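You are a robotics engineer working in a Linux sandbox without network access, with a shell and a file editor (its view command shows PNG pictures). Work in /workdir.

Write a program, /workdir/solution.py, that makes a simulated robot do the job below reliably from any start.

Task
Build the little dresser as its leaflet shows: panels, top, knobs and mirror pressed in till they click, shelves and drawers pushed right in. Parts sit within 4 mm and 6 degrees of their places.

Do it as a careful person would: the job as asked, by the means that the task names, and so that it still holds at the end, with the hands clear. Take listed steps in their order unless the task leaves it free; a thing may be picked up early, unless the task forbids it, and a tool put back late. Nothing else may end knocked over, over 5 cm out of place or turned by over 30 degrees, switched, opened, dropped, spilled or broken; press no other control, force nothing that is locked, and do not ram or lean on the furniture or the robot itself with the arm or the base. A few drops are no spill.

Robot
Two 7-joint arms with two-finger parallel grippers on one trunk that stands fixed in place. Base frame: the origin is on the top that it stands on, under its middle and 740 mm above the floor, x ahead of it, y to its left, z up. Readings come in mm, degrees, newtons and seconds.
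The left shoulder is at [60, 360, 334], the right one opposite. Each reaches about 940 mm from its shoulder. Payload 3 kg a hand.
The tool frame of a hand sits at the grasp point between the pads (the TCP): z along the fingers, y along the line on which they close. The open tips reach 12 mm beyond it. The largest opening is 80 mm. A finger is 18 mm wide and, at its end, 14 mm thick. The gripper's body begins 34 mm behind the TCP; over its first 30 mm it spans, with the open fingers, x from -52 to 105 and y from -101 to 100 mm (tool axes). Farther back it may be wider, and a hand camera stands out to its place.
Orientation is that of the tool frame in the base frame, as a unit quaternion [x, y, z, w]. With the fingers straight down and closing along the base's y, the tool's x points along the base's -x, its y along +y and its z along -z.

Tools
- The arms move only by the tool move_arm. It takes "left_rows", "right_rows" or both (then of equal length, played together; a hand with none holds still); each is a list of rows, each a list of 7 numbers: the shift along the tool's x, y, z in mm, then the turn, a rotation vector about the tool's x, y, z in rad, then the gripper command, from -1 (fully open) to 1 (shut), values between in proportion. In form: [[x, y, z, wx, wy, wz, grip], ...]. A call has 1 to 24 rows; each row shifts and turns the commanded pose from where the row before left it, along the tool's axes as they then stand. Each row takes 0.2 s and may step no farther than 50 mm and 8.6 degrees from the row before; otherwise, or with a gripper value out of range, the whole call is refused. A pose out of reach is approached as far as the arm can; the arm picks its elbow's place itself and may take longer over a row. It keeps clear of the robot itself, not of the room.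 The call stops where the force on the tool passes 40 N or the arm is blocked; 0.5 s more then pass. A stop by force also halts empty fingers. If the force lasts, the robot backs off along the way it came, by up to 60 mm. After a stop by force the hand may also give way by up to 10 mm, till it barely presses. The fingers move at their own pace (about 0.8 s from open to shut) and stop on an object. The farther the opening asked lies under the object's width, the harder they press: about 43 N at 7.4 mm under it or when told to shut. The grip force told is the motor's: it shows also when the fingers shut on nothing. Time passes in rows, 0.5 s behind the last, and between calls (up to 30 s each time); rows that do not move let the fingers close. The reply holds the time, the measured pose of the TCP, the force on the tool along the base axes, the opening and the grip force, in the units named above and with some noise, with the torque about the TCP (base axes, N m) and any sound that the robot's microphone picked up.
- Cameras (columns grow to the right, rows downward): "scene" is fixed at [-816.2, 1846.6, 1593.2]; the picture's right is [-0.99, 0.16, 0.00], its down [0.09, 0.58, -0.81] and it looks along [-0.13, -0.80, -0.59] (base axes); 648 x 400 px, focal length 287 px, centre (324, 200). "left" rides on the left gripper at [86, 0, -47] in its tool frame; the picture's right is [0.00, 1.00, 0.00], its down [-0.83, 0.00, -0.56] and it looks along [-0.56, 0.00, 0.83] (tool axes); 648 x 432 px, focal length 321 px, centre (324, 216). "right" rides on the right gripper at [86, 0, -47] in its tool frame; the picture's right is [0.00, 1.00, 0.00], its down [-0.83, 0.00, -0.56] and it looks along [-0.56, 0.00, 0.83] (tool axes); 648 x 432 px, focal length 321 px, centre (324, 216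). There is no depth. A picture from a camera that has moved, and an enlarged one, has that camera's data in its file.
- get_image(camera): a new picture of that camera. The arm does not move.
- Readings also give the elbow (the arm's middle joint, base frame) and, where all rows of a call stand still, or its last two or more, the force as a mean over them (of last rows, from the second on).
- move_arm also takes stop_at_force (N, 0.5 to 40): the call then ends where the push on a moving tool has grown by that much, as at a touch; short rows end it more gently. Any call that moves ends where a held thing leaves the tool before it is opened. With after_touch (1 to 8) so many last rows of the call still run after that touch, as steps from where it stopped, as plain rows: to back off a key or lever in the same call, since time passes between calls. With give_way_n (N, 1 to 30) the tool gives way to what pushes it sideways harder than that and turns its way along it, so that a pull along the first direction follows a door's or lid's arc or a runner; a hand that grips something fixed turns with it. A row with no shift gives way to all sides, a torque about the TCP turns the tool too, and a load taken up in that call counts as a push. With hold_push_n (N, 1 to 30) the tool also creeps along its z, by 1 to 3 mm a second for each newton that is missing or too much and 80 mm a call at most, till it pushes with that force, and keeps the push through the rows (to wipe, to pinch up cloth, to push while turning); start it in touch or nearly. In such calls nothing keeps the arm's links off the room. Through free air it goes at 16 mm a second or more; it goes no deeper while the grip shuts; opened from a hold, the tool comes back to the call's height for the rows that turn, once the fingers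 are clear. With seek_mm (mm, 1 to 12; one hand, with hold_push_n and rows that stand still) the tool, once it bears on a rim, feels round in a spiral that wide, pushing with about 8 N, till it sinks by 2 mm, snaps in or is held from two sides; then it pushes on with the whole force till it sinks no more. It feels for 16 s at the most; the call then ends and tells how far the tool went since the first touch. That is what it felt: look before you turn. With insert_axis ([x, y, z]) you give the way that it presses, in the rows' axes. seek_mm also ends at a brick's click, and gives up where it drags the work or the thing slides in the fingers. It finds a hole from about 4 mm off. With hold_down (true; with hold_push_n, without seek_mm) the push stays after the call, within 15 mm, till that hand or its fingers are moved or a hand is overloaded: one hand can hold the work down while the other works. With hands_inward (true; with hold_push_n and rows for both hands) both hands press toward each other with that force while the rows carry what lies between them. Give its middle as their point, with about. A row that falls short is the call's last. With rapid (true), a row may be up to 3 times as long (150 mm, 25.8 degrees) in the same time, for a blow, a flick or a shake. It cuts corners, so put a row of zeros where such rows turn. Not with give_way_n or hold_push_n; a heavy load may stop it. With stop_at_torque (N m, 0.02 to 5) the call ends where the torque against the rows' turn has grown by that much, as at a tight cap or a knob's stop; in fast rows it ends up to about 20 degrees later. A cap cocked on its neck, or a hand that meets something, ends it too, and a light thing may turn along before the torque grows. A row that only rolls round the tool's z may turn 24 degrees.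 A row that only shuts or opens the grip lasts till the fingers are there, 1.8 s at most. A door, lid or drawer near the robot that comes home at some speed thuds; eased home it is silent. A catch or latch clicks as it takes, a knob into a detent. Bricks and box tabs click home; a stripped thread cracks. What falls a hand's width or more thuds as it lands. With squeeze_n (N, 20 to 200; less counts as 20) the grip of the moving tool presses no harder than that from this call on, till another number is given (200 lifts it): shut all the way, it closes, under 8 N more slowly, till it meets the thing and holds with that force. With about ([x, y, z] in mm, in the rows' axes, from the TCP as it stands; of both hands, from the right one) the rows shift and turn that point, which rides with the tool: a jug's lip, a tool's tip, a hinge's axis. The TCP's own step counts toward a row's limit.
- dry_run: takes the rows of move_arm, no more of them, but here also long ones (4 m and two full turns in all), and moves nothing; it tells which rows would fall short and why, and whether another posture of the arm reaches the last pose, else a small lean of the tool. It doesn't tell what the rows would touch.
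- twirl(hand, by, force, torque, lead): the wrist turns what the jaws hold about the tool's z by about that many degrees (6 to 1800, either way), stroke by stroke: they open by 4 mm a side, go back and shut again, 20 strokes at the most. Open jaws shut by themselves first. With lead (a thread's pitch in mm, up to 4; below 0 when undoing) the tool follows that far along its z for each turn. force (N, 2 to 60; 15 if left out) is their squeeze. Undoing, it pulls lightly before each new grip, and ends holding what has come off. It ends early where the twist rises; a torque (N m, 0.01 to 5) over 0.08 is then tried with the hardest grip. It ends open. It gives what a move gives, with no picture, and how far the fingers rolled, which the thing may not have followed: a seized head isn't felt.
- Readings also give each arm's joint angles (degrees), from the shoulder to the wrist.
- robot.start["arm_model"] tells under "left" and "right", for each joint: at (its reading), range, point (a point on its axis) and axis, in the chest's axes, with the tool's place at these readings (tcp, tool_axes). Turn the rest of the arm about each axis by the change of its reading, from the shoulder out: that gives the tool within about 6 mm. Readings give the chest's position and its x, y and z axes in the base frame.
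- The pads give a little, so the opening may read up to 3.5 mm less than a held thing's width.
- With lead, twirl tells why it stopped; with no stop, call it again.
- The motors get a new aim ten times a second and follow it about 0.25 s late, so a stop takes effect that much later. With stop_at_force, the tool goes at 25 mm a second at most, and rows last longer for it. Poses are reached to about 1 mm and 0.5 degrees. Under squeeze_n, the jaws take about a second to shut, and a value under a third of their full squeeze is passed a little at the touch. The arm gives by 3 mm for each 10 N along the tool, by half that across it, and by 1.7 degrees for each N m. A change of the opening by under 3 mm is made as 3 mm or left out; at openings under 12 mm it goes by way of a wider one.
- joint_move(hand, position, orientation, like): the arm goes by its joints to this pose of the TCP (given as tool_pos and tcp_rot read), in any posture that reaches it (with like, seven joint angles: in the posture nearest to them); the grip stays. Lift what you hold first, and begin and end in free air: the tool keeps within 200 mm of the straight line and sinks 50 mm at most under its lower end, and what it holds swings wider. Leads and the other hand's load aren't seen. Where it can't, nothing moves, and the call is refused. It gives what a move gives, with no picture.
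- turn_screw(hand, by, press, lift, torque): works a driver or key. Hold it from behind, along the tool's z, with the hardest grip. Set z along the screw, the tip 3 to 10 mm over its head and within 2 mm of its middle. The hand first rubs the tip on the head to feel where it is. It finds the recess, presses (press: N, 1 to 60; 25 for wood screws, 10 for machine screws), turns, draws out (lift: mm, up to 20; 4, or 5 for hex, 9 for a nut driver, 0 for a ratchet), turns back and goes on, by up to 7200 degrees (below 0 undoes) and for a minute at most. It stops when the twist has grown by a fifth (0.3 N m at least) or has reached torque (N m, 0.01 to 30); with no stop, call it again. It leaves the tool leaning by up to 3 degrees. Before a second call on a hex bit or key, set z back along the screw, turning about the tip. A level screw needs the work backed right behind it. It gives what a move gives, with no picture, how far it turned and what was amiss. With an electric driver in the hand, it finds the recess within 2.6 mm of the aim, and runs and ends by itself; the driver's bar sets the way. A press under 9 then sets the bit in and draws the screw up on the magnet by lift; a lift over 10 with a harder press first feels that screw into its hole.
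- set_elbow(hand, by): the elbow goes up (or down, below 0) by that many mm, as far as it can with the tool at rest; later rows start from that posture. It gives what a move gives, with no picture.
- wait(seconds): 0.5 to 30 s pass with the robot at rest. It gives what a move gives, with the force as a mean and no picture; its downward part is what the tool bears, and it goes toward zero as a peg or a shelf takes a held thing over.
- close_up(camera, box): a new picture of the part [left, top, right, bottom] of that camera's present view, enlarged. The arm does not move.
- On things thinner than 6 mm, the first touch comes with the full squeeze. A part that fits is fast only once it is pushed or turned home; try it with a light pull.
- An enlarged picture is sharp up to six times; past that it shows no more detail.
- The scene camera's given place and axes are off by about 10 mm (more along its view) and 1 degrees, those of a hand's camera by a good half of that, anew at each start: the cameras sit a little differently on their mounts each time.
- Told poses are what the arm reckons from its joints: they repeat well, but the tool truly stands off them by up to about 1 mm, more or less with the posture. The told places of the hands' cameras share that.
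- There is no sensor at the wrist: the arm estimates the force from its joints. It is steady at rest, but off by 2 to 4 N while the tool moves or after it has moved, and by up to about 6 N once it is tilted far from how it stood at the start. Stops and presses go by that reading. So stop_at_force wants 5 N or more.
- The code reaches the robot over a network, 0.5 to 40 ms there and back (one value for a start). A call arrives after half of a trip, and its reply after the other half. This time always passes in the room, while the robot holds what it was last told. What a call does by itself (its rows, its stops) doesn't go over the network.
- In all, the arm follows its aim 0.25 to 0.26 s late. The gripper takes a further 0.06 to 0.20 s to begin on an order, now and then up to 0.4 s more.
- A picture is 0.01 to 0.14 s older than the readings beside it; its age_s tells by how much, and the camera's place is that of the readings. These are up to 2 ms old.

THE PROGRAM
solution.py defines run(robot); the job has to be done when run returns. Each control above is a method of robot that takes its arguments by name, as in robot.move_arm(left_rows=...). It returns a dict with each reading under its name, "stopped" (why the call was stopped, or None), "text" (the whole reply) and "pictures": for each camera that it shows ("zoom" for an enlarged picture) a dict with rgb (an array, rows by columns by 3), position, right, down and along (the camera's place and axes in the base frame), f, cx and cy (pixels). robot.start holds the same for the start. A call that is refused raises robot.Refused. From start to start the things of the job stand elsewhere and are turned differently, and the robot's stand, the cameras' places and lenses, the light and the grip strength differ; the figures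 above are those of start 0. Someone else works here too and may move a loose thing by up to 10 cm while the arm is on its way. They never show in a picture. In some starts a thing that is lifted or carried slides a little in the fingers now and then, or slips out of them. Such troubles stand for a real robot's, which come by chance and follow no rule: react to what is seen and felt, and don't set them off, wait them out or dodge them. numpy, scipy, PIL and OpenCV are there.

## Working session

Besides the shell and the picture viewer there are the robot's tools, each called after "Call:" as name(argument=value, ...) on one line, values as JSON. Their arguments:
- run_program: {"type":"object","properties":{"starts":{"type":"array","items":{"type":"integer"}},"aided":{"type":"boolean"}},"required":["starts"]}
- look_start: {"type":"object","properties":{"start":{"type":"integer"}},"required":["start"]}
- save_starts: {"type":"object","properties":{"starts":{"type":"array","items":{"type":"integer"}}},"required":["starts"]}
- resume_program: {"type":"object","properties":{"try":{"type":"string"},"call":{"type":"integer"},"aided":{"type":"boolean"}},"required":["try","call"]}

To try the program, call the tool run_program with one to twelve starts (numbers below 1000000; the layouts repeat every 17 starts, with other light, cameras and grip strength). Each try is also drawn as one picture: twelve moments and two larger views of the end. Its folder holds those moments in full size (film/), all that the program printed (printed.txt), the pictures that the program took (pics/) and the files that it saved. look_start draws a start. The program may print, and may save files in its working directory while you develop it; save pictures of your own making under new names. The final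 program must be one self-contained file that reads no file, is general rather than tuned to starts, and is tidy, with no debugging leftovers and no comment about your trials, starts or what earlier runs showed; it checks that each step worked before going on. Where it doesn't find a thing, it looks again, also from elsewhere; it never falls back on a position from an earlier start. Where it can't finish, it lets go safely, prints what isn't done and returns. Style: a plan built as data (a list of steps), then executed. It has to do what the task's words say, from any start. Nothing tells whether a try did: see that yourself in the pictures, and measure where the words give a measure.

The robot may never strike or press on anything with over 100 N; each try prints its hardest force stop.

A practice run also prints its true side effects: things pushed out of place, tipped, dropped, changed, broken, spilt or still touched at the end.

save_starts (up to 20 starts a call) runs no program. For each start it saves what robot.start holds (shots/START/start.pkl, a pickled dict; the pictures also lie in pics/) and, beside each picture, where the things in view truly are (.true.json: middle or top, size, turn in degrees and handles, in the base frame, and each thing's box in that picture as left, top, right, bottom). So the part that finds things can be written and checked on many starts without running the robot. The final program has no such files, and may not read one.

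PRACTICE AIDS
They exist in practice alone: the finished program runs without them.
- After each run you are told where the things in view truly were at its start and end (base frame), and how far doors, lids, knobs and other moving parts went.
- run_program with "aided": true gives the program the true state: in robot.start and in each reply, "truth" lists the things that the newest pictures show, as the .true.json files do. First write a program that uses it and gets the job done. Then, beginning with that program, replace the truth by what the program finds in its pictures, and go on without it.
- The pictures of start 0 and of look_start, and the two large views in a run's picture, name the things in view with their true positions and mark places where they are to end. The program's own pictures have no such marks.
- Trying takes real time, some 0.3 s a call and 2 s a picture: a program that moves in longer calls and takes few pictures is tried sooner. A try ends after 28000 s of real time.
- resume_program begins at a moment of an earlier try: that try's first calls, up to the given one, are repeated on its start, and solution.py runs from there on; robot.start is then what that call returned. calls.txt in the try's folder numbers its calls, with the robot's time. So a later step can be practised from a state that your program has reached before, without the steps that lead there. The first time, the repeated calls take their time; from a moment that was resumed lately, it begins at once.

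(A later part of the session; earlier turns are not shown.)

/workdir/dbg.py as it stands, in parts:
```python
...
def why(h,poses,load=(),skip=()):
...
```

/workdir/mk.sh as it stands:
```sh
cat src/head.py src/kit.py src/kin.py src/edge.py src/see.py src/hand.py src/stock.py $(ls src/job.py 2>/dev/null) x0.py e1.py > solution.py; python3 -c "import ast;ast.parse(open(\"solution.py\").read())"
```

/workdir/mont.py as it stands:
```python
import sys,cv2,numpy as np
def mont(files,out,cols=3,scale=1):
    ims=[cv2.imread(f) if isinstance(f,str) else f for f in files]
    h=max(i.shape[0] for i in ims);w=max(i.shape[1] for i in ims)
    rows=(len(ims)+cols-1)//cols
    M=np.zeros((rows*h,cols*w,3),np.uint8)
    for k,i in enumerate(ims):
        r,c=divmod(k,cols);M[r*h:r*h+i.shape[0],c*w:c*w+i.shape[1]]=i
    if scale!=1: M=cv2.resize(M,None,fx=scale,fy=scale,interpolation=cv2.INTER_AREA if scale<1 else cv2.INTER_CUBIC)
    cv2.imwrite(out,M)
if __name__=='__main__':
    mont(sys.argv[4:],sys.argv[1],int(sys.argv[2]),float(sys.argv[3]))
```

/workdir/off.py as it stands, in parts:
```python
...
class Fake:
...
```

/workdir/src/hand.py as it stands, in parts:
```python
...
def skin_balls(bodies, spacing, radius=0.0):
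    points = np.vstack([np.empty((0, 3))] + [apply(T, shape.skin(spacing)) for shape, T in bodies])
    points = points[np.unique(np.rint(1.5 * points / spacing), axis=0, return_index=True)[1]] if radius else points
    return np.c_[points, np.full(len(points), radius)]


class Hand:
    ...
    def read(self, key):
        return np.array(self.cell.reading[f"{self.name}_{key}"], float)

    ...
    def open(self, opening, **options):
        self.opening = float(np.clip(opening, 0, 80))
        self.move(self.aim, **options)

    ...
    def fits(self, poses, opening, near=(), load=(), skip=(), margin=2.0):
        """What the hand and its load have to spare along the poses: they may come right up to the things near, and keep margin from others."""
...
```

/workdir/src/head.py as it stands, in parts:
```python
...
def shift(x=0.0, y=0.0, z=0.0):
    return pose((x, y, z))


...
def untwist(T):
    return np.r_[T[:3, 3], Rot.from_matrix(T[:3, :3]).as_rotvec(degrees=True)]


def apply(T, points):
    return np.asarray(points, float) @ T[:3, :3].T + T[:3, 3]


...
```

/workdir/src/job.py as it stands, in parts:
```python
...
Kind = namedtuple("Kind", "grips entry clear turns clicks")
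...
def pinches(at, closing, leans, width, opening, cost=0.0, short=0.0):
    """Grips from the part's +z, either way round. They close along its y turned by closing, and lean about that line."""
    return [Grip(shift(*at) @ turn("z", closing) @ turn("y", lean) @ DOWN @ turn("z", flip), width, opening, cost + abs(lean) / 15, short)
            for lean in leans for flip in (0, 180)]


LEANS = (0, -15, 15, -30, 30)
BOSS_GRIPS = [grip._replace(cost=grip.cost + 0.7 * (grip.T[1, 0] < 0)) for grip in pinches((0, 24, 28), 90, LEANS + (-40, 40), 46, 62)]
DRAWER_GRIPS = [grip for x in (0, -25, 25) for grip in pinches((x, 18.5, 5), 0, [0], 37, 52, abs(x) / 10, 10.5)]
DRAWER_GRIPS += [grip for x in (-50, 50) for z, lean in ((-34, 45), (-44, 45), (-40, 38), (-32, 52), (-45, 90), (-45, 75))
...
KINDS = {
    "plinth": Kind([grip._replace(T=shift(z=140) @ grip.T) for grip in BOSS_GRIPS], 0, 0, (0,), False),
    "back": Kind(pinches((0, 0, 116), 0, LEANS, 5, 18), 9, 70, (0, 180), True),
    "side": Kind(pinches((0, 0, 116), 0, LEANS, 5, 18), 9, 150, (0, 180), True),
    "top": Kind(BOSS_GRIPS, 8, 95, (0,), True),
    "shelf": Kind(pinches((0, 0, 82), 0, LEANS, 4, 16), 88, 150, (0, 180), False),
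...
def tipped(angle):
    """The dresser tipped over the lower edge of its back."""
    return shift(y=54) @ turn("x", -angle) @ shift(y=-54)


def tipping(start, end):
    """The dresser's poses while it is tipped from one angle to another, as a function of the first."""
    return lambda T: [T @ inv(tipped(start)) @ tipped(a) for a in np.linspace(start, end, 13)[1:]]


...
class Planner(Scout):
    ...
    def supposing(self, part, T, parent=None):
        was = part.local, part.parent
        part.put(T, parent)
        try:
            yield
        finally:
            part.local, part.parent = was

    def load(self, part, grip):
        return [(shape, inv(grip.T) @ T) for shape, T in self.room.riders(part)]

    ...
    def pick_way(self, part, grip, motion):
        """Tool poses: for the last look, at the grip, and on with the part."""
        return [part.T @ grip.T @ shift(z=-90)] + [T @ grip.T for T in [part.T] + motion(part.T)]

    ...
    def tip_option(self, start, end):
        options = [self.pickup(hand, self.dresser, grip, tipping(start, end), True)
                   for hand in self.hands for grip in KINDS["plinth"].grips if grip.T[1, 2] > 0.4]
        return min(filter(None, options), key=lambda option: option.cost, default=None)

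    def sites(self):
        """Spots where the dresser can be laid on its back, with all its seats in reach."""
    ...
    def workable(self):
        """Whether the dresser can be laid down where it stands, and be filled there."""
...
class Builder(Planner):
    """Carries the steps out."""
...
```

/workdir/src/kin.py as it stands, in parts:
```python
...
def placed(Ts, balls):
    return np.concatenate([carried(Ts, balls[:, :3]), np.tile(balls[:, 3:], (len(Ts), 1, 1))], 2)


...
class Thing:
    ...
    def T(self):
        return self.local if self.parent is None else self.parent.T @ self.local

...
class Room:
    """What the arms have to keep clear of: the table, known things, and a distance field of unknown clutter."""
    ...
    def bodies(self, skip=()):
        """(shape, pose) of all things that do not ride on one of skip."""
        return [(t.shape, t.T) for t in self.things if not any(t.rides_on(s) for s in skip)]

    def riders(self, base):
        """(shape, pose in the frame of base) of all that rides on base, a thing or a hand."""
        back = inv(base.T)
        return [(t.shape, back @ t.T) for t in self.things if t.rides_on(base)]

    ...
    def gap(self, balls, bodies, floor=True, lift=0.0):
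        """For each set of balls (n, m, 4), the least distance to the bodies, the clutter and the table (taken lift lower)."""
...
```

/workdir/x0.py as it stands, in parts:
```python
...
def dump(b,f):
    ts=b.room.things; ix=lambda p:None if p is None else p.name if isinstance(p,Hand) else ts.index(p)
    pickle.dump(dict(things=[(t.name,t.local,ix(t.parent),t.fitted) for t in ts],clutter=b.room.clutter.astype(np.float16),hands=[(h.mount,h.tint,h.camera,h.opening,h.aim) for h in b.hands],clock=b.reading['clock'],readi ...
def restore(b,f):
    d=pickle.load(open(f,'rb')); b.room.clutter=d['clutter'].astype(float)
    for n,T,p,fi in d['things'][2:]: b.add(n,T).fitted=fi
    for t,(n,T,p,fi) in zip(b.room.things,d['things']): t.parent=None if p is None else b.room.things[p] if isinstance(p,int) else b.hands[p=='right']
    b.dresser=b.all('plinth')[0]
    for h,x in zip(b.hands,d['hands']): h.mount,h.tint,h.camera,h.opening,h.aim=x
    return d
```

```bash
cd /workdir && cat src/stock.py; cat off.py dbg.py tw.py vv.py lg.sh
```

```text
# ---------------------------------------------------------------- what lies on the table

LYING_DRAWER, STANDING_DRAWER = turn("x", 90) @ shift(z=44.45), shift(0, -18.5, 88.9)
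LYING_KNOB, KNOB_HOLES = shift(z=8) @ turn("x", 90) @ shift(z=-4), [shift(0, y, 18) for y in (-50, 0, 50)]
BLOCK_SLOTS = [("back", shift(0, 102.5, 19)), ("side", shift(0, 61.5, 19)), ("side", shift(0, 20.5, 19)),
               ("shelf", shift(0, -20.5, 5)), ("shelf", shift(0, -61.5, 5)), ("mirror", shift(0, -102.5, 19))]
BOARD = [("blue", (2, 18), patch(span(68), span(54)))]
PATTERNS = {
    "leaflet": [("white brown blue pink gold", (0,), [(span(230), (-115, 0), -1), (span(210), (-97, 90), 1)]),
                ("white", (0,), [(span(210), (-112, -97), -1), (span(210), (-97, -75), 1)])],
    "plinth": BOARD, "top": BOARD,
    "drawer": [("white", (33,), patch(span(53), span(46), 20))],
    "knob block": [("brown", (3, 17), patch(span(20), span(72)))],
    "panel block": [("brown pink blue gold", (0, 19), patch(span(66), span(118)))]}


def steepest(views, T):
    """The view that shows a place best."""
    def merit(view):
        ring = apply(shift(*T[:2, 3]), [(x, y, 20) for x in (-60, 0, 60) for y in (-60, 0, 60)])
        seen = view.inside(view.project(ring)) & ~hidden(view.T[:3, 3], ring, view.blinds)
        return seen.mean() - 0.3 * np.linalg.norm((view.T - T)[:2, 3]) / view.T[2, 3]
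    return max(views, key=merit)


def settled(shape, T, rest, turns, views, others=(), doubt=5.0, swing=3.0):
    """The best fit of a shape that rests on the table at about T, turned by any of turns."""
    fits = [Fit(shape, T @ turn("z", a) @ rest, [steepest(views, T)], (doubt, doubt, 0, 0, 0, swing), others, inv(rest)) for a in turns]
    return max(fits, key=lambda fit: fit.score)


class Missing(Trouble):
    """A thing is not where it was."""

    def __init__(self, thing):
        super().__init__(f"the {thing.name} is not where it was")
        self.thing = thing


SURVEY = {"left": [(330, 130), (470, 420), (360, 720)], "right": [(330, -130), (470, -400)]}
CALIBRATION = [(-100, 0, 0, 190), (0, 0, 0, 190), (100, 0, 0, 190), (50, -90, 90, 300), (-50, -90, -90, 300)]
SHAPES = {"plinth": PLINTH, "top": TOP, "back": BACK, "side": SIDE, "shelf": SHELF, "drawer": DRAWER, "knob": KNOB, "mirror": MIRROR,
          "leaflet": LEAFLET, "panel block": PANEL_BLOCK, "knob block": KNOB_BLOCK}


class Scout(Cell):
    """Finds the kit, and keeps what is known of it up to date."""

    def add(self, name, T, parent=None):
        self.room.things.append(Thing(name, SHAPES[name], T, parent))
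        return self.room.things[-1]

    def all(self, name):
        return [thing for thing in self.room.things if thing.name == name]

    def survey(self):
        """Looks the table over, calibrates the cameras and takes stock."""
        views = {hand: [] for hand in self.hands}
        for hand in self.hands:
            hand.glide(shift(z=max(0, 380 - hand.T[2, 3])) @ hand.T, stop_at_force=25)
        for aside in ((0, 0), (-70, 90), (50, -90)):
            self.room.things[2:] = [Thing("unknown", Shape().solid((100, 770), span(1500), (0, 200)).solid((360, 770), span(1500), (0, 270)), HERE)]
            for hand in self.hands:
                hand.other.park()
                views[hand] += [hand.look() for place in SURVEY[hand.name] if hand.overlook(*np.add(place, aside), 600)]
                hand.tint = table_tint(views[hand])
                for view in views[hand]:
                    view.tint = hand.tint
            if self.take_stock(sum(views.values(), [])):
                break
        else:
            raise Trouble("the kit is not all there")
        for hand in self.hands[::-1]:
            self.calibrate(hand)
            for view in views[hand]:
                view.remount(hand.mount)
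        self.take_stock(sum(views.values(), []))
        self.find_knobs(self.all("knob block")[0].T[:2, 3] + (-40, 0), 3)
        for drawer in self.all("drawer"):
            self.face_drawer(drawer)

    def take_stock(self, views):
        """Replaces all that is known by what the views show. Tells whether that is the whole kit."""
        del self.room.things[2:]
        for score, T in Chart(views, (0, -1000), (800, 1400), 4.0).match(PATTERNS["leaflet"], range(-120, -59, 2), 4):
            if score > 0.55:
                self.add("leaflet", T)
        chart = Chart(views, (0, -700), (760, 1100), 3.0, self.room.bodies()[2:])
        places = lambda name, count, least: [T for score, T in chart.match(PATTERNS[name], range(0, 180, 5), count) if score > least]
        boards, drawers, knob_blocks = places("plinth", 2, 0.6), places("drawer", 3, 0.62), places("knob block", 1, 0.5)
        if len(boards) < 2 or len(drawers) < 3 or not knob_blocks:
            return False
        fits = [[settled(shape, T, HERE, (0, 180), views) for shape in (PLINTH, TOP)] for T in boards]
        plinth, top = max([(fits[0][0], fits[1][1]), (fits[1][0], fits[0][1])], key=lambda pair: pair[0].score + pair[1].score)
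        self.dresser = self.add("plinth", plinth.T)
        self.add("top", top.T)
        for T in drawers:
            self.add("drawer", settled(DRAWER, T, LYING_DRAWER, (0, 180), views).T)
        self.add("knob block", settled(KNOB_BLOCK, knob_blocks[0], HERE, (0,), views).T)
        block = self.add("panel block", HERE)
        for name, T in BLOCK_SLOTS:
            self.add(name, T, block)
        fit = max((settled(self.room.whole(block), T, HERE, (0, 180), views, doubt=8) for T in places("panel block", 3, 0)), key=lambda fit: fit.score)
        block.put(fit.T)
        self.room.chart_clutter(views, [thing.T[:2, 3] for thing in self.room.things[2:] if thing.name != "leaflet"])
        return min(fit.score + 0.05, plinth.score, top.score) > 0.55

    def calibrate(self, hand):
        """Finds where the hand's camera truly sits, from views of one part from all round."""
        reach = lambda thing: abs(np.linalg.norm(thing.T[:2, 3] - hand.arm.points[0, :2]) - 470) + 150 * (thing.name == "drawer")
        for thing in sorted(self.all("plinth") + self.all("top") + self.all("drawer"), key=reach):
            middle = shift(*self.room.corners(thing).mean(0)[:2])
            for yaw in range(0, 360, 30):
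                poses = [middle @ turn("z", yaw + a) @ shift(x, y, z) @ DOWN for a, x, y, z in CALIBRATION]
                postures = hand.fits(poses, 80, margin=20) > 0 and hand.postures(poses)
                if postures:
                    break
            else:
                continue
            hand.enter(poses, postures)
            views = []
            for T in poses:
                hand.glide(T)
                views.append(hand.look(self.room.corners(thing), 25))
            starts = [middle @ turn("z", a) @ inv(middle) @ thing.T for a in (0, 180)]
            T = max(starts, key=lambda T: sum(Fit(thing.shape, T, [view], (10, 10, 10, 2, 2, 2)).score for view in views))
            for doubt in (10, 1.5, 0.6):
                fits = [Fit(thing.shape, T, [view], np.repeat([doubt, 0.2 * doubt], 3)) for view in views]
                hand.mount, T = calibrate([fit for fit in fits if fit.score > 0.5] or fits, T)
                for view in views:
                    view.remount(hand.mount)
            if min(Fit(thing.shape, T, [view], np.repeat([0.3, 0.05], 3)).score for view in views) > 0.6:
                return
            hand.mount = HERE
        raise Trouble(f"the {hand.name} camera could not be calibrated")

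    def overlook(self, place, height=430):
        """The hand, an empty one if possible, whose camera now looks down on a place."""
        for hand in sorted(self.hands, key=lambda hand: 1000 * bool(hand.held) + abs(np.linalg.norm(place - hand.arm.points[0, :2]) - 450)):
            if np.linalg.norm((hand.T @ hand.camera @ shift(z=height))[:3, 3] - (*place, 0)) < 30 or hand.overlook(*place, height):
                return hand
        raise Trouble("no camera gets there")

    def around(self, thing):
        """What may hide a thing."""
        return [(shape, T) for shape, T in self.room.bodies([thing])[2:] if apart(T, thing.T) < 350]

    def face_drawer(self, drawer):
        """Tells a drawer's front from its back, in an enlarged picture."""
        corners = self.room.corners(drawer)
        shown = lambda hand: hand.lens.inside(hand.lens.project(corners, hand.T @ hand.camera), (20, 20)).all() and hand.T[2, 3] < 450 \
            and hand.lens.project(corners, hand.T @ hand.camera)[:, 1].max() < 290
        hand = next(filter(shown, self.hands), None) or self.overlook(corners.mean(0)[:2])
        drawer.put(settled(DRAWER, level(drawer.T @ inv(LYING_DRAWER)), LYING_DRAWER, (0, 90, 180, 270), [hand.look(corners)], self.around(drawer)).T)

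    def find_knobs(self, place, count):
        """Looks round a place till it has found that many more knobs, lying or in their block."""
        count += len(self.all("knob"))
        holes = [self.all("knob block")[0].T @ hole for hole in KNOB_HOLES]
        for aside in ((0, 0), (40, -70), (-60, 80), (30, 120), (-110, -60)):
            hand = self.overlook(place + aside)
            view = hand.look(np.array([(*(place + aside), 0)]), 190)
            hiding = [(t.shape, t.T) for t in self.room.things if t.name in ("leaflet", "mirror", "knob")]
            gold = colours(view)["gold"] * ~silhouettes(view, hiding + view.blinds, 3)
            size = 16 * view.f / view.T[2, 3]
            gold = cv2.GaussianBlur(gold.astype(np.float32), (0, 0), 0.35 * size)
            peaks = np.argwhere((gold == ndimage.maximum_filter(gold, int(1.6 * size))) & (gold > 0.12))
            for pixel in sorted(peaks, key=lambda k: -gold[tuple(k)])[:count - len(self.all("knob")) + 3]:
                near = [hole for hole in holes if np.linalg.norm(view.project(apply(hole, (0, 0, 8))) - pixel[::-1]) < 0.6 * size]
                point = view.meets(pixel[::-1], 25 if near else 8)
                close, others = hand.look(point[None], 22), self.room.bodies()[2:]
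                fits = [Fit(KNOB, hole, [close], (2, 2, 0, 0, 0, 0), [body for body in others if body[0] is not KNOB_BLOCK]) for hole in near]
                fits += [settled(KNOB, shift(*point[:2]), LYING_KNOB, range(0, 360, 30), [close], others, 2.5, 12)] * (not near)
                fit = max(fits, key=lambda fit: fit.score)
                log("knob?", point, near and "in block", fit.score)
                if fit.score > 0.42 and all(apart(fit.T, knob.T) > 10 for knob in self.all("knob")):
                    self.add("knob", fit.T)
                if len(self.all("knob")) == count:
                    return
        raise Trouble("a knob is nowhere to be seen")

    def measure(self, thing, views, doubt=3.0):
        """Corrects the place of a thing that rests on the table, with all that is fitted to it."""
        pivot = inv(thing.T) @ shift(*self.room.corners(thing).mean(0))
        spread = (doubt, doubt, 0.3, 0.1, 0.1, (3 if thing.name == "knob" else 0.6) * doubt)
        others = [body for body in self.around(thing) if thing.name != "knob" or body[0] is not KNOB_BLOCK or thing.T[2, 3] < 15]
        fit = Fit(self.room.whole(thing), thing.T, views, spread, others, pivot)
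        log("measure", thing.name, fit.score, fit.offset * fit.spread, fit.doubt[[0, 1, 5]])
        if fit.score < 0.4:
            raise Missing(thing)
        thing.put(fit.T)

    def find_again(self, thing):
        """Looks from above for a thing that has been moved."""
        raise Trouble(f"the {thing.name} is lost")
import pickle,time
exec(''.join(open(f'/workdir/src/{n}.py').read() for n in('head','kit','kin','edge','see','hand','stock','job'))+open('/workdir/x0.py').read()+open('/workdir/dbg.py').read())
class Fake:
    class Refused(Exception): pass
    def __init__(s,n): s.start=pickle.load(open(f'/workdir/shots/{n}/start.pkl','rb'))
exec(open('/workdir/tw.py').read())
def draw(view,things,scale=1):
    im=cv2.resize(view.rgb[...,::-1].copy(),None,fx=scale,fy=scale,interpolation=cv2.INTER_CUBIC)
    for k,(shape,T) in enumerate(things):
        seen,px,n,J=outline(shape,T,view,[t for j,t in enumerate(things) if j!=k])
        for p in (px+0.5)*scale-0.5: cv2.circle(im,(int(round(p[0]*16)),int(round(p[1]*16))),14,(0,0,255),-1,cv2.LINE_AA,4)
    return im
def ortho(view,T,xr,yr,res=0.2):
    X,Y=np.meshgrid(np.arange(xr[0],xr[1],res),np.arange(yr[1],yr[0],-res))
    px=view.project(apply(T,np.stack([X,Y,0*X],-1))).astype(np.float32)
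    return cv2.remap(view.rgb[...,::-1].copy(),px,None,cv2.INTER_CUBIC)
def scan(view,T,a,b,thr=0.3,wide=None):
    """edge positions along segment a->b (part frame), as coordinates"""
    a,b=np.array(a,float),np.array(b,float)
    n=int(np.linalg.norm(b-a)/0.05); P=np.linspace(a,b,n)
    offs=[np.zeros(3)] if wide is None else [s*np.array(wide) for s in np.linspace(-1,1,15)]
    t=np.mean([cv2.remap(view.tone,view.project(apply(T,P+o))[None].astype(np.float32),None,cv2.INTER_CUBIC)[0] for o in offs],0)
    px=np.linalg.norm(np.diff(view.project(apply(T,P)),axis=0),axis=1).mean(); k=max(1,int(1/px))
    g=np.r_[np.zeros(k),np.linalg.norm(t[2*k:]-t[:-2*k],axis=1),np.zeros(k)]
    from scipy.signal import find_peaks
    pk=find_peaks(g,height=thr*0.1,prominence=thr*0.05)[0]; ax=np.abs(b-a).argmax()
    return [(round(float(P[i,ax]),2),round(float(g[i]),2)) for i in pk]
def tune(build,par,groups,spread=(1.5,1.5,1.5,.7,.7,.7),rounds=4,sig=2.0):
    """groups: list of (T, views, others). returns tuned parameters and poses"""
    names=list(par); x0=np.array([par[k] for k in names],float); x=x0.copy(); Ts=[g[0] for g in groups]
    for r in range(rounds):
        S=build(**dict(zip(names,x))); n=len(S.points)
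        D=[]
        for i in range(len(x)):
            for e in (1e-3,-1e-3):
                P=build(**dict(zip(names,x+e*np.eye(len(x))[i]))).points
                if len(P)==n: D.append((P-S.points)/e); break
        D=np.array(D); rows=[]
        for gi,(g,T) in enumerate(zip(groups,Ts)):
            for v in g[1]:
                seen,px,nr,J=outline(S,T,v,g[2]); s,at=v.edges(px,nr,7); w=(4,2.5,1.5,1,1,1)[r]
                m=s*np.exp(-.5*(at/w/1.5)**2); k=np.arange(len(seen)),m.argmax(1)
                Jp=np.array([((v.project(apply(T,S.points[seen]+0.01*d[seen]))-px)*nr).sum(1)*100 for d in D]).T
                Jg=np.zeros((len(seen),6*len(groups))); Jg[:,6*gi:6*gi+6]=J*np.array(spread)
                rows.append(np.c_[Jp*sig,Jg,at[k],m[k]])
        A=np.vstack(rows); J,gap,m=A[:,:-2],A[:,-2],A[:,-1]; st_=np.zeros(J.shape[1])
        for _ in range(5):
            ww=m/(1+((gap-J@st_)/w)**2); H=J.T@(J*ww[:,None])+np.eye(J.shape[1]); st_=np.linalg.solve(H,J.T@(ww*gap))
        x=x+sig*st_[:len(x)]; Ts=[T@twist(st_[len(x)+6*i:len(x)+6*i+6]*np.array(spread)) for i,T in enumerate(Ts)]
    sd=sig*np.sqrt(np.diag(inv(H)))[:len(x)]
    print(' '.join(f'{k}={a:.2f}±{b:.2f}' for k,a,b in zip(names,x,sd)),'score',round(m.mean(),2))
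    return build(**dict(zip(names,x))),Ts
def why(h,poses,load=(),skip=()):
    arm,poses=h.arm,trace(poses,40,10)
    q,good=arm.solve(poses[-1],h.rng.uniform(arm.lo,arm.hi,(200,7)),40,0.3); q=q[good]
    way=[q[np.unique(np.rint(q/0.2),axis=0,return_index=True)[1]]]; n=[len(way[0])]
    for goal in poses[-2::-1]:
        if len(way[0]):
            q,good=arm.solve(goal,way[0],6); good&=(np.abs(q-way[0]).max(1)<0.5)&(arm.slack(q)>4); last=way[0]; way=[s[good] for s in [q]+way]; n.append(int(good.sum()))
            if not good.any(): print('   died at',np.round(np.degrees(q[np.argmax(arm.slack(last))])))
    print(h.name,n)
    if len(way[0]):
        q,shape=np.concatenate(way),(len(way),-1); balls=np.concatenate(arm.links(q)[2:],1)
        print('   room',h.room.gap(balls,h.room.bodies([h,*skip])).reshape(shape).min(0)[:8],'own',h.elbow_room(q,skin_balls(load,40,10),h.neighbour(h.other.rest)).reshape(shape).min(0)[:8],'noload',h.elbow_room(q,np.empty((0,4)),h.neighbour(h.other.rest)).reshape(shape).min(0)[:8])
def getv(run,tag):
    import glob
    d=pickle.load(open(glob.glob(f'/workdir/runs/{run}*/{tag}.pkl')[0],'rb')); v=View.__new__(View); v.__dict__.update(d)
    v.tone=cv2.GaussianBlur(np.log(v.rgb.astype(np.float32)+25),(0,0),0.8); bl=[]
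    for b,T in d['blinds']: s=Shape(); s.boxes=b; bl.append((s,T))
    v.blinds=bl; return v
# room from truth (development only)
def truth_world(c,truth):
    W={}; cnt={}
    def add(n,s,T,par=None):
        W[n]=Thing(n,s,T,W.get(par)); c.room.things.append(W[n])
    g=lambda s:[t for t in truth if t['name']==s]
    P=lambda t,a=0:shift(*t['centre'][:2])@turn('z',t['yaw']+a)
    add('plinth',PLINTH,P(g('dresser plinth')[0])); add('top',TOP,P(g('dresser top')[0]))
    b=g('back panel')[0]; add('block',PANEL_BLOCK,P(b)@shift(y=-102.5))
    add('back',BACK,shift(0,102.5,19),'block'); add('side0',SIDE,shift(0,61.5,19),'block'); add('side1',SIDE,shift(0,20.5,19),'block')
    add('mirror',MIRROR,shift(0,-102.5,19),'block'); add('shelf0',SHELF,shift(0,-20.5,5),'block'); add('shelf1',SHELF,shift(0,-61.5,5),'block')
    for k,t in enumerate(g('little drawer')): add(f'drawer{k}',DRAWER,P(t)@turn('x',90)@shift(z=44.35))
    add('kb',KNOB_BLOCK,P(g('knob block')[0]))
    for k,t in enumerate(g('drawer knob')): add(f'knob{k}',KNOB,P(t)@(shift(z=17) if t['tilt']<30 else shift(z=8)@turn('x',90)@shift(z=-3.6)))
    for k,t in enumerate(truth):
        if 'leaflet' in t['name']: add(f'leaflet{k}',LEAFLET,P(t))
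        elif any(s in t['name'] for s in('tray','divider','cup','ball','column')):
            sz=t['size']
            if 'tray' in t['name']: add(f'c{k}',Shape().solid(span(85),span(60),(0,30)),P(t))
            else: add(f'c{k}',Shape().solid(span(sz[0]/2),span(sz[1]/2),(0,t['foot_top_z'][1])),P(t))
    return W
class FakeD:
    class Refused(Exception): pass
    def __init__(s,n):
        from vd import data
        s.d=data(n); s.start=s.d['start']
def dview(d,tag,mount=np.eye(4),tint=None):
    p=d['pics'][tag]; l=p['last']; h=p['hand']; T=pose(l[h+'_tool_pos'],Rot.from_quat(l[h+'_tcp_rot']).as_matrix())
    told=told_pose(p); cam=inv(pose(d['start'][h+'_tool_pos'],Rot.from_quat(d['start'][h+'_tcp_rot']).as_matrix()))@told_pose(d['start']['pictures'][h]); told[:3,3]=T[:3,3]-told[:3,:3]@inv(cam)[:3,3]
    v=View(p,told,mount,[(FINGER,T@turn('z',a)@shift(y=l[h+'_grip_width']/2)) for a in(0,180)],tint); v.tool=T; v.width=l[h+'_grip_width']; return v
def survey_views(d,M={'l':np.eye(4),'r':np.eye(4)}):
    out=[]
    for s,tags in(('l',('lS0','lS1','lS2')),('r',('rS0','rS1'))):
        vs=[dview(d,t,M[s]) for t in tags if t in d['pics']]; t=table_tint(vs)
        for v in vs: v.tint=t
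        out+=vs
    return out
import pickle,sys,glob
from mont import mont
ims=[pickle.load(open(f,'rb'))['rgb'][...,::-1] for t in sys.argv[4:] for f in sorted(glob.glob(f'runs/{sys.argv[1]}*/{t}.pkl'))]
mont(ims,'pics/m1.png',int(sys.argv[2]),float(sys.argv[3]))
# sh lg.sh RUN  -> log without picture lines
for d in runs/$1*/; do echo $d; awk '/^  pic/{p=$2;next}{print (p?"#"p" ":"") $0; p=""}' $d/log.txt; done
```

```bash
cd /workdir && sh lg.sh 025 | tail -40; python3 vv.py 025 2 1 v035 v036; ls runs/025*/ | head -80 | tr '\n' ' '; grep -n "185.9" runs/025*/calls.txt
```

```text
== 2 press the left side in
carry side left 4.18 [0.0 0.0 116.0 0.0 180.0 0.0] False
#27 measure panel block 0.76 [0.7 0.4 0.1 -0.0 0.0 0.0] [0.1 0.0 0.0]
in block 0.80 [0.1 0.0 -0.1 0.0 -0.0 0.1]
grip side left 4.70 [-0.5 -0.3 -0.2 0.0 -0.2 0.4]
#28 measure plinth 0.74 [-0.4 -0.3 -0.1 0.1 -0.0 0.1] [0.1 0.1 0.1]
#29 in hand side 0.74 [0.5 -0.2 -0.6 -0.1 -0.0 0.1]
#30 in hand side 0.77 [0.3 -0.1 -0.2 0.2 -0.1 -0.0]
measure plinth 0.71 [-0.1 -0.1 0.4 0.0 0.0 0.1] [0.1 0.1 0.1]
entered True 1.99 [-0.3 -0.1 0.6]
  press 7.29 3.10 []
  press 7.19 8.60 []
  press 7.19 11.00 []
  press 7.09 15.30 []
  press 6.19 17.10 ['heard: snap']
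in 0.29 ['heard: snap']
done 2 clock 155.30 cpu 1.69
== 3 press the right side in
carry side left 3.80 [0.0 0.0 116.0 0.0 180.0 0.0] False
#31 measure panel block 0.80 [-0.3 -0.1 0.1 0.0 -0.0 -0.0] [0.1 0.1 0.0]
in block 0.77 [-0.2 0.2 -0.1 0.1 0.1 0.0]
grip side left 4.70 [-0.6 0.4 -0.0 -0.3 -0.0 -0.1]
#32 measure plinth 0.69 [0.3 0.4 -0.3 -0.1 -0.0 -0.1] [0.1 0.1 0.1]
#33 in hand side 0.68 [0.7 -0.1 -0.9 0.0 -0.2 0.0]
#34 in hand side 0.71 [0.1 -0.1 0.0 0.1 0.2 0.1]
measure plinth 0.63 [-0.3 0.0 -0.2 -0.1 0.1 0.1] [0.1 0.1 0.1]
entered True 2.55 [-0.5 0.2 0.4]
  press 7.85 2.20 []
  press 7.65 6.50 []
  press 7.65 8.90 []
  press 7.65 13.20 []
  press 6.35 13.80 ['heard: snap']
in 0.44 ['heard: snap']
done 3 clock 185.90 cpu 0.80
== 4 press the top on
carry top right 7.99 [0.0 24.0 28.0 119.3 -119.3 15.7] False
#35 measure top 0.89 [-1.3 1.0 -0.0 -0.0 -0.0 -0.5] [0.1 0.0 0.1]
grip top right 46.00 [-0.2 -0.5 0.6 -0.1 0.1 0.3]
#36 measure plinth 0.00 [0.0 0.0 0.0 0.0 0.0 0.0] [3.0 3.0 1.8]
TROUBLE the plinth is not where it was
calls.txt film film.png log.txt pics printed.txt solution.py state1.pkl state2.pkl state3.pkl state4.pkl v001.pkl v002.pkl v003.pkl v004.pkl v005.pkl v006.pkl v007.pkl v008.pkl v009.pkl v010.pkl v011.pkl v012.pkl v013.pkl v014.pkl v015.pkl v016.pkl v017.pkl v018.pkl v019.pkl v020.pkl v021.pkl v022.pkl v023.pkl v024.pkl v025.pkl v026.pkl v027.pkl v028.pkl v029.pkl v030.pkl v031.pkl v032.pkl v033.pkl v034.pkl v035.pkl v036.pkl 187:187 185.9 s move_arm
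```

View /workdir/pics/m1.png

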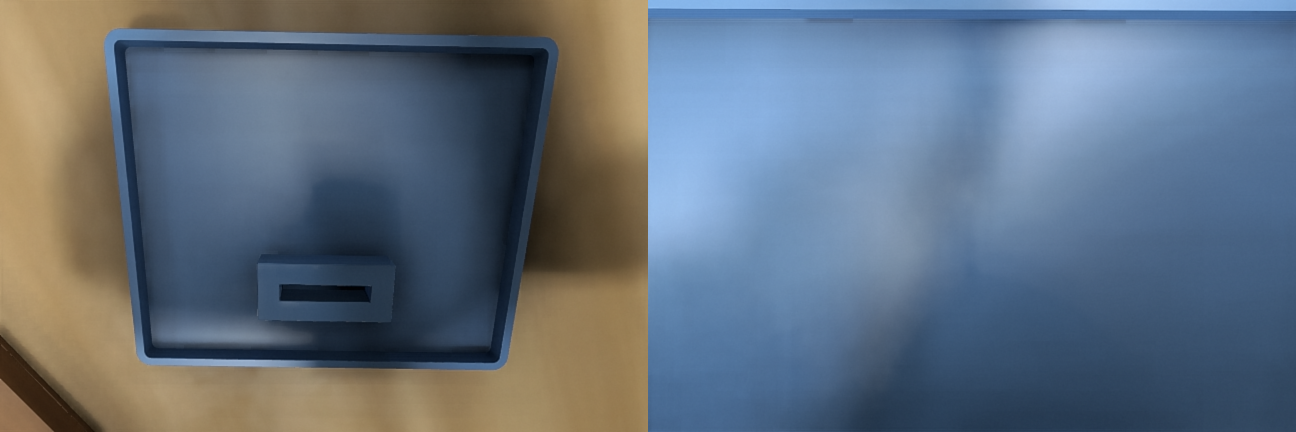

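```bash
cd /workdir && python3 - <<'E'
import re
s=open('src/job.py').read()
s=s.replace('''BOSS_GRIPS = [grip._replace(cost=grip.cost + 0.7 * (grip.T[1, 0] < 0)) for grip in pinches((0, 24, 28), 90, LEANS + (-40, 40), 46, 62)]
''','''BOSS_GRIPS = pinches((0, 24, 28), 90, LEANS + (-40, 40), 46, 62)
TOP_GRIPS = [grip._replace(short=99 * (grip.T[1, 0] < 0)) for grip in BOSS_GRIPS]
''').replace('"top": Kind(BOSS_GRIPS','"top": Kind(TOP_GRIPS')
open('src/job.py','w').write(s)
E
cat > rs.sh <<'E'
# sh rs.sh RUN STEP LAST -> writes cfg.json, prints call number
d=$(ls -d /workdir/runs/$1*/ | head -1)
python3 - "$d" $2 $3 <<'P'
import sys,json,pickle
d,k,last=sys.argv[1],int(sys.argv[2]),int(sys.argv[3])
st=pickle.load(open(d+f'state{k}.pkl','rb')); json.dump(dict(step=k,last=last,state=d+f'state{k}.pkl'),open('/workdir/cfg.json','w'))
L=[l.split() for l in open(d+'calls.txt') if l.strip() and l.split()[0].isdigit()]
print(d.split('/')[-2],st['clock'],[l for l in L if abs(float(l[1])-st['clock'])<0.06])
P
sh mk.sh
E
sh rs.sh 025 4 8
```

```text
025_start8 185.9 [['187', '185.9', 's', 'move_arm']]
```

Call:
resume_program(try="025_start8", call=187)

```text
start 8: the simulator could not run this start; take another
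```

```bash
cd /workdir && ls runs | tail -4; free -m
```

```text
023_start16
024_start8
025_start8
026_start8
               total        used        free      shared  buff/cache   available
Mem:            3984         326        3568          13         309        3658
Swap:              0           0           0
```

Call:
resume_program(try="025_start8", call=187)

```text
start 8: the simulator could not run this start; take another
```

```bash
cd /workdir && ls -la runs/026* runs/027* 2>/dev/null | head -20; echo '{"last":8}' > cfg.json; df -h . | tail -1; du -sh runs
```

```text
runs/026_start8:
total 8304
drwxr-xr-x  4 agent agent    4096 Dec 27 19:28 .
drwxr-xr-x 43 agent agent    4096 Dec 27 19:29 ..
drwxr-xr-x  2 agent agent    4096 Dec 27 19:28 .link
-rw-r--r--  1 agent agent     759 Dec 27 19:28 log.txt
drwxr-xr-x  2 agent agent    4096 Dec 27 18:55 pics
-rw-r--r--  1 agent agent      47 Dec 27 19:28 printed.txt
-rw-r--r--  1 agent agent   86004 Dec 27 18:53 solution.py
-rw-r--r--  1 agent agent 4998811 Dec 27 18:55 state5.pkl
-rw-r--r--  1 agent agent  844297 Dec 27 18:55 v001.pkl
-rw-r--r--  1 agent agent  844297 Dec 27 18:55 v002.pkl
-rw-r--r--  1 agent agent  844297 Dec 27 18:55 v003.pkl
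-rw-r--r--  1 agent agent  844297 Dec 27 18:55 v004.pkl

runs/027_start8:
total 8304
drwxr-xr-x  4 agent agent    4096 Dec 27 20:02 .
drwxr-xr-x 43 agent agent    4096 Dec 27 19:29 ..
drwxr-xr-x  2 agent agent    4096 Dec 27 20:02 .link
/dev/vda        252G  2.2G   79G   3% /
782M	runs
```

Call:
run_program(starts=[8])

```text
start 8: the simulator could not run this start; take another
```

```bash
cd /workdir && sh lg.sh 026; cat runs/026*/printed.txt; ls -la --time-style=full-iso runs/026*/.link runs/028*/ | tail -22
```

```text
runs/026_start8/
== 4 press the top on
carry top right 9.76 [0.0 24.0 28.0 119.3 119.3 -15.7] False
#1 measure top 0.83 [-1.6 0.8 -0.0 -0.0 -0.0 -0.5] [0.1 0.1 0.1]
grip top right 46.00 [0.1 0.2 0.2 -0.3 0.0 0.0]
#2 measure plinth 0.78 [0.2 -0.0 0.1 -0.1 -0.0 0.4] [0.1 0.1 0.1]
#3 in hand top 0.85 [0.1 -0.1 -0.2 0.3 -0.1 -0.0]
#4 in hand top 0.86 [0.0 -0.0 0.0 0.0 0.1 0.0]
measure plinth 0.73 [-0.5 -0.1 -0.2 0.1 0.1 -0.1] [0.1 0.1 0.1]
entered False 1.77 [2.7 1.5 -4.1]
  press 7.57 0.90 []
  press 7.57 3.40 []
  press 7.47 8.30 []
  press 7.37 10.80 []
  press 7.07 15.70 []
  press 6.37 16.80 ['heard: snap']
in 0.42 ['heard: snap']
done 4 clock 234.00 cpu 1.67
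== 5 stand the dresser where there is room
TROUBLE no grip gets the plinth to its place
TROUBLE 5 no grip gets the plinth to its place
-rw-r--r--  1 agent agent  843766 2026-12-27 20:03:39.007355864 +0000 v017.pkl
-rw-r--r--  1 agent agent  843935 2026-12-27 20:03:39.802689579 +0000 v018.pkl
-rw-r--r--  1 agent agent  844099 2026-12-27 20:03:40.531908976 +0000 v019.pkl
-rw-r--r--  1 agent agent  844263 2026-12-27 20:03:41.270758917 +0000 v020.pkl
-rw-r--r--  1 agent agent  844263 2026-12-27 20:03:41.847630366 +0000 v021.pkl
-rw-r--r--  1 agent agent  844263 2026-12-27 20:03:43.433112659 +0000 v022.pkl
-rw-r--r--  1 agent agent  844263 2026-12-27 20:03:47.125961862 +0000 v023.pkl
-rw-r--r--  1 agent agent  844263 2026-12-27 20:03:56.332768641 +0000 v024.pkl
-rw-r--r--  1 agent agent  844263 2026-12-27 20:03:56.846200356 +0000 v025.pkl
-rw-r--r--  1 agent agent  844263 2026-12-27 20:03:57.902265160 +0000 v026.pkl
-rw-r--r--  1 agent agent  844263 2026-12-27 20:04:10.550280486 +0000 v027.pkl
-rw-r--r--  1 agent agent  844263 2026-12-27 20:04:17.047856419 +0000 v028.pkl
-rw-r--r--  1 agent agent  844263 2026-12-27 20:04:17.610412167 +0000 v029.pkl
-rw-r--r--  1 agent agent  844263 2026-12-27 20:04:19.208629128 +0000 v030.pkl
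-rw-r--r--  1 agent agent  844263 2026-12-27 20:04:29.522311357 +0000 v031.pkl
-rw-r--r--  1 agent agent  844263 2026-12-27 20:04:35.528027116 +0000 v032.pkl
-rw-r--r--  1 agent agent  844263 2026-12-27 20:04:36.034737351 +0000 v033.pkl
-rw-r--r--  1 agent agent  844263 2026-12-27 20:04:37.329123220 +0000 v034.pkl
-rw-r--r--  1 agent agent  844263 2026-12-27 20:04:51.876998088 +0000 v035.pkl
-rw-r--r--  1 agent agent  844263 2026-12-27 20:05:00.724965902 +0000 v036.pkl
-rw-r--r--  1 agent agent  844263 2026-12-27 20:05:01.251474097 +0000 v037.pkl
-rw-r--r--  1 agent agent  844263 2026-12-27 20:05:02.490407093 +0000 v038.pkl
```

```bash
cd /workdir
cat >> tw.py <<'E'
def from_state(run,k,n):
    import glob
    f=glob.glob(f'/workdir/runs/{run}*/state{k}.pkl')[0]; b=Builder(Fake(n)); d=restore(b,f); b.reading=d['reading']; return b
def plan_pic(b,f='pics/m1.png',extra=(),lim=((-150,800),(-700,1000)),res=1.5):
    W,H=int((lim[1][1]-lim[1][0])/res),int((lim[0][1]-lim[0][0])/res); im=np.full((H,W,3),235,np.uint8)
    px=lambda p:np.c_[(lim[1][1]-p[:,1])/res,(lim[0][1]-p[:,0])/res].astype(np.int32)
    for z,col in((2,(190,190,190)),(9,(150,150,150))):
        for i,j in np.argwhere(b.room.clutter[:,:,z]<=0): cv2.circle(im,tuple(map(int,px(np.array([[Room.CORNER[0]+5*i,Room.CORNER[1]+5*j]]))[0])),2,col,-1)
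    for s,T,col in [(t.shape,t.T,(0,0,200) if t.root is b.dresser else (120,60,0)) for t in b.room.things]+[(s,T,(0,160,0)) for s,T in extra]:
        for box in s.boxes: cv2.polylines(im,[cv2.convexHull(px(apply(T,list(itertools.product(*box.T)))))],True,col,1)
    for h in b.hands:
        for r in (100,400,650): cv2.circle(im,tuple(map(int,px(h.arm.points[:1])[0])),int(r/res),(0,200,200),1)
    if f: cv2.imwrite(f,im)
    return im
E
cat > t1.py <<'E'
exec(open('off.py').read())
b=from_state('026',5,8); plan_pic(b)
t=time.time(); print(b.workable(),time.time()-t)
t=time.time(); S=list(b.sites()); print(len(S),time.time()-t)
for s in S[:12]:
    t=time.time()
    with b.supposing(b.dresser,s.T):
        arc=[b.dresser.T@tipped(a) for a in (0,30,60,90)]
        g=b.room.gap(placed(arc,skin_balls(b.room.riders(b.dresser),20)),b.room.bodies([b.dresser]),lift=50).min()
        o=b.tip_option(0,90); t1=time.time()-t
        print(untwist(s.T)[[0,1,5]],round(s.cost,2),round(g),o and (o.hand.name,round(o.cost,1)),round(t1,1))
E
timeout 300 python3 t1.py
```

```text
False 0.14315223693847656
74 0.326643705368042
[360.  80.  75.] 0.66 45 None 0.5
[300. 100.  75.] 0.84 45 None 0.1
[ 240.  160. -120.] 1.09 45 None 0.1
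[420.  80.  75.] 1.14 39 None 0.5
[280. 160.  90.] 1.15 35 None 0.1
[ 180.  160. -120.] 1.25 45 None 0.2
[360.  60.  45.] 1.43 45 None 0.1
[ 120.  140. -105.] 1.53 45 None 0.2
[ 240.  100. -105.] 1.54 45 None 0.1
[ 240.  220. -135.] 1.54 45 None 0.2
[ 180.  100. -105.] 1.7 35 None 0.1
[ 180.  220. -120.] 1.77 31 None 0.2
```

View /workdir/pics/m1.png

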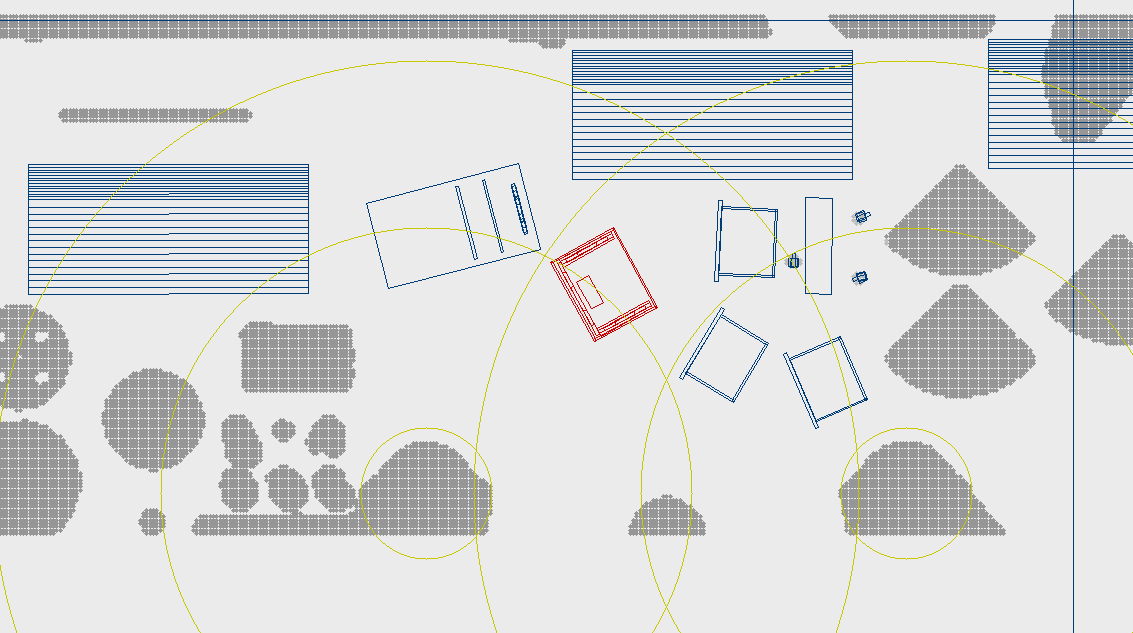

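```bash
cd /workdir && cat > t1.py <<'E'
exec(open('off.py').read())
b=from_state('026',5,8)
S=list(b.sites()); part=b.dresser
for s in S[:6]:
    with b.supposing(b.dresser,s.T):
      print('SITE',untwist(s.T)[[0,1,5]])
      for grip in KINDS['plinth'].grips:
        if grip.T[1,2]>0.6 and grip.T[1,0]<0:
          for hand in b.hands:
            way=b.pick_way(part,grip,tipping(0,90)); way+=[way[-1]@shift(z=-70)]
            print(grip.T[1,:3],hand.fits(way[:2],grip.opening,[part]),hand.fits(way[1:],grip.opening,[part],skip=[part]))
            why(hand,way,b.load(part,grip),[part])
E
timeout 300 python3 t1.py
```

```text
SITE [360.  80.  75.]
[-0.77  0.    0.64] 1.5444583274071988 4.53125
   died at [ -17.  -20.   89.  158. -163.  -12.   42.]
left [2, 1, 1, 1, 1, 1, 0]
[-0.77  0.    0.64] 1.5444583274071988 4.53125
right [36, 36, 36, 36, 36, 33, 30, 30, 30, 30, 30, 30, 30, 30, 30, 30, 30, 30]
   room [ 0.68 11.64  6.07  2.83  0.28  6.61  8.33 16.92] own [-119.54 -116.34 -111.72 -122.87 -126.79 -116.81 -107.96  -46.11] noload [-119.54 -116.34 -111.72 -122.87 -126.79 -116.81 -107.96  -46.11]
SITE [300. 100.  75.]
[-0.77  0.    0.64] 1.5444583274071988 -20.4140625
   died at [  26.   57.   73.  173. -100.  105.    3.]
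left [16, 0]
[-0.77  0.    0.64] 1.5444583274071988 -20.4140625
right [30, 30, 30, 30, 30, 30, 25, 23, 23, 23, 23, 23, 23, 23, 22, 22, 22, 22]
   room [45.   43.75 45.   45.   45.   45.   40.04 40.04] own [-111.85 -123.52 -116.18 -113.31 -104.44 -112.77  -45.29  -45.61] noload [-111.85 -123.52 -116.18 -113.31 -104.44 -112.77  -45.29  -45.61]
SITE [ 240.  160. -120.]
[-0.77  0.    0.64] 1.5444583274071952 -21.303427268658815
   died at [ -7. -69.  86. 172.  99.  48. -38.]
left [29, 28, 28, 28, 28, 28, 28, 28, 28, 23, 22, 5, 0]
[-0.77  0.    0.64] 1.5444583274071952 -21.303427268658815
right [29, 29, 29, 29, 29, 29, 28, 28, 28, 27, 25, 19, 15, 15, 12, 12, 12, 12]
   room [-46.67 -46.67 -46.67 -46.67 -46.67 -46.67 -46.67 -46.67] own [-117.41 -119.12  -95.98 -109.4   -82.66 -117.52 -122.3  -115.62] noload [-117.41 -119.12  -95.98 -109.4   -82.66 -117.52 -122.3  -115.62]
SITE [420.  80.  75.]
[-0.77  0.    0.64] 1.5444583274071988 14.3227262636434
   died at [ -37.  -17.   95.  154. -164.  -10.   29.]
left [4, 3, 3, 3, 2, 2, 0]
[-0.77  0.    0.64] 1.5444583274071988 14.3227262636434
right [34, 34, 34, 34, 31, 29, 29, 28, 28, 28, 28, 28, 28, 28, 27, 27, 27, 27]
   room [-25.45 -26.59 -16.   -26.59 -18.64 -12.77  30.47  30.47] own [-125.23 -120.42 -118.36 -126.37 -122.39 -125.11  -49.44  -49.25] noload [-125.23 -120.42 -118.36 -126.37 -122.39 -125.11  -49.44  -49.25]
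SITE [280. 160.  90.]
[-0.77  0.    0.64] 1.5444583274071988 -7.0
   died at [ 17.  51.  77. 171. -92.  92.   4.]
left [46, 35, 35, 0]
[-0.77  0.    0.64] 1.5444583274071988 -7.0
right [35, 35, 35, 35, 35, 35, 33, 30, 29, 29, 29, 29, 29, 29, 29, 29, 29, 29]
   room [39.77 39.   38.82 39.27 39.77 40.83 38.02 38.02] own [-110.69 -105.56 -106.85  -97.72 -110.56 -108.28 -109.69  -97.79] noload [-110.69 -105.56 -106.85  -97.72 -110.56 -108.28 -109.69  -97.79]
SITE [ 180.  160. -120.]
[-0.77  0.    0.64] 1.5444583274071952 13.714812850542618
   died at [ -1. -84.  87. 173.  94.  69. -26.]
left [28, 26, 26, 26, 26, 26, 26, 26, 23, 21, 9, 0]
[-0.77  0.    0.64] 1.5444583274071952 13.714812850542618
right [29, 28, 28, 28, 28, 28, 27, 27, 27, 26, 22, 16, 15, 14, 13, 13, 13, 12]
   room [6.82 6.82 6.82 6.82 6.82 6.82 6.82 6.82] own [-122.1  -124.19 -122.21 -126.52 -117.53 -125.13 -123.99 -124.01] noload [-122.1  -124.19 -122.21 -126.52 -117.53 -125.13 -123.99 -124.01]
```

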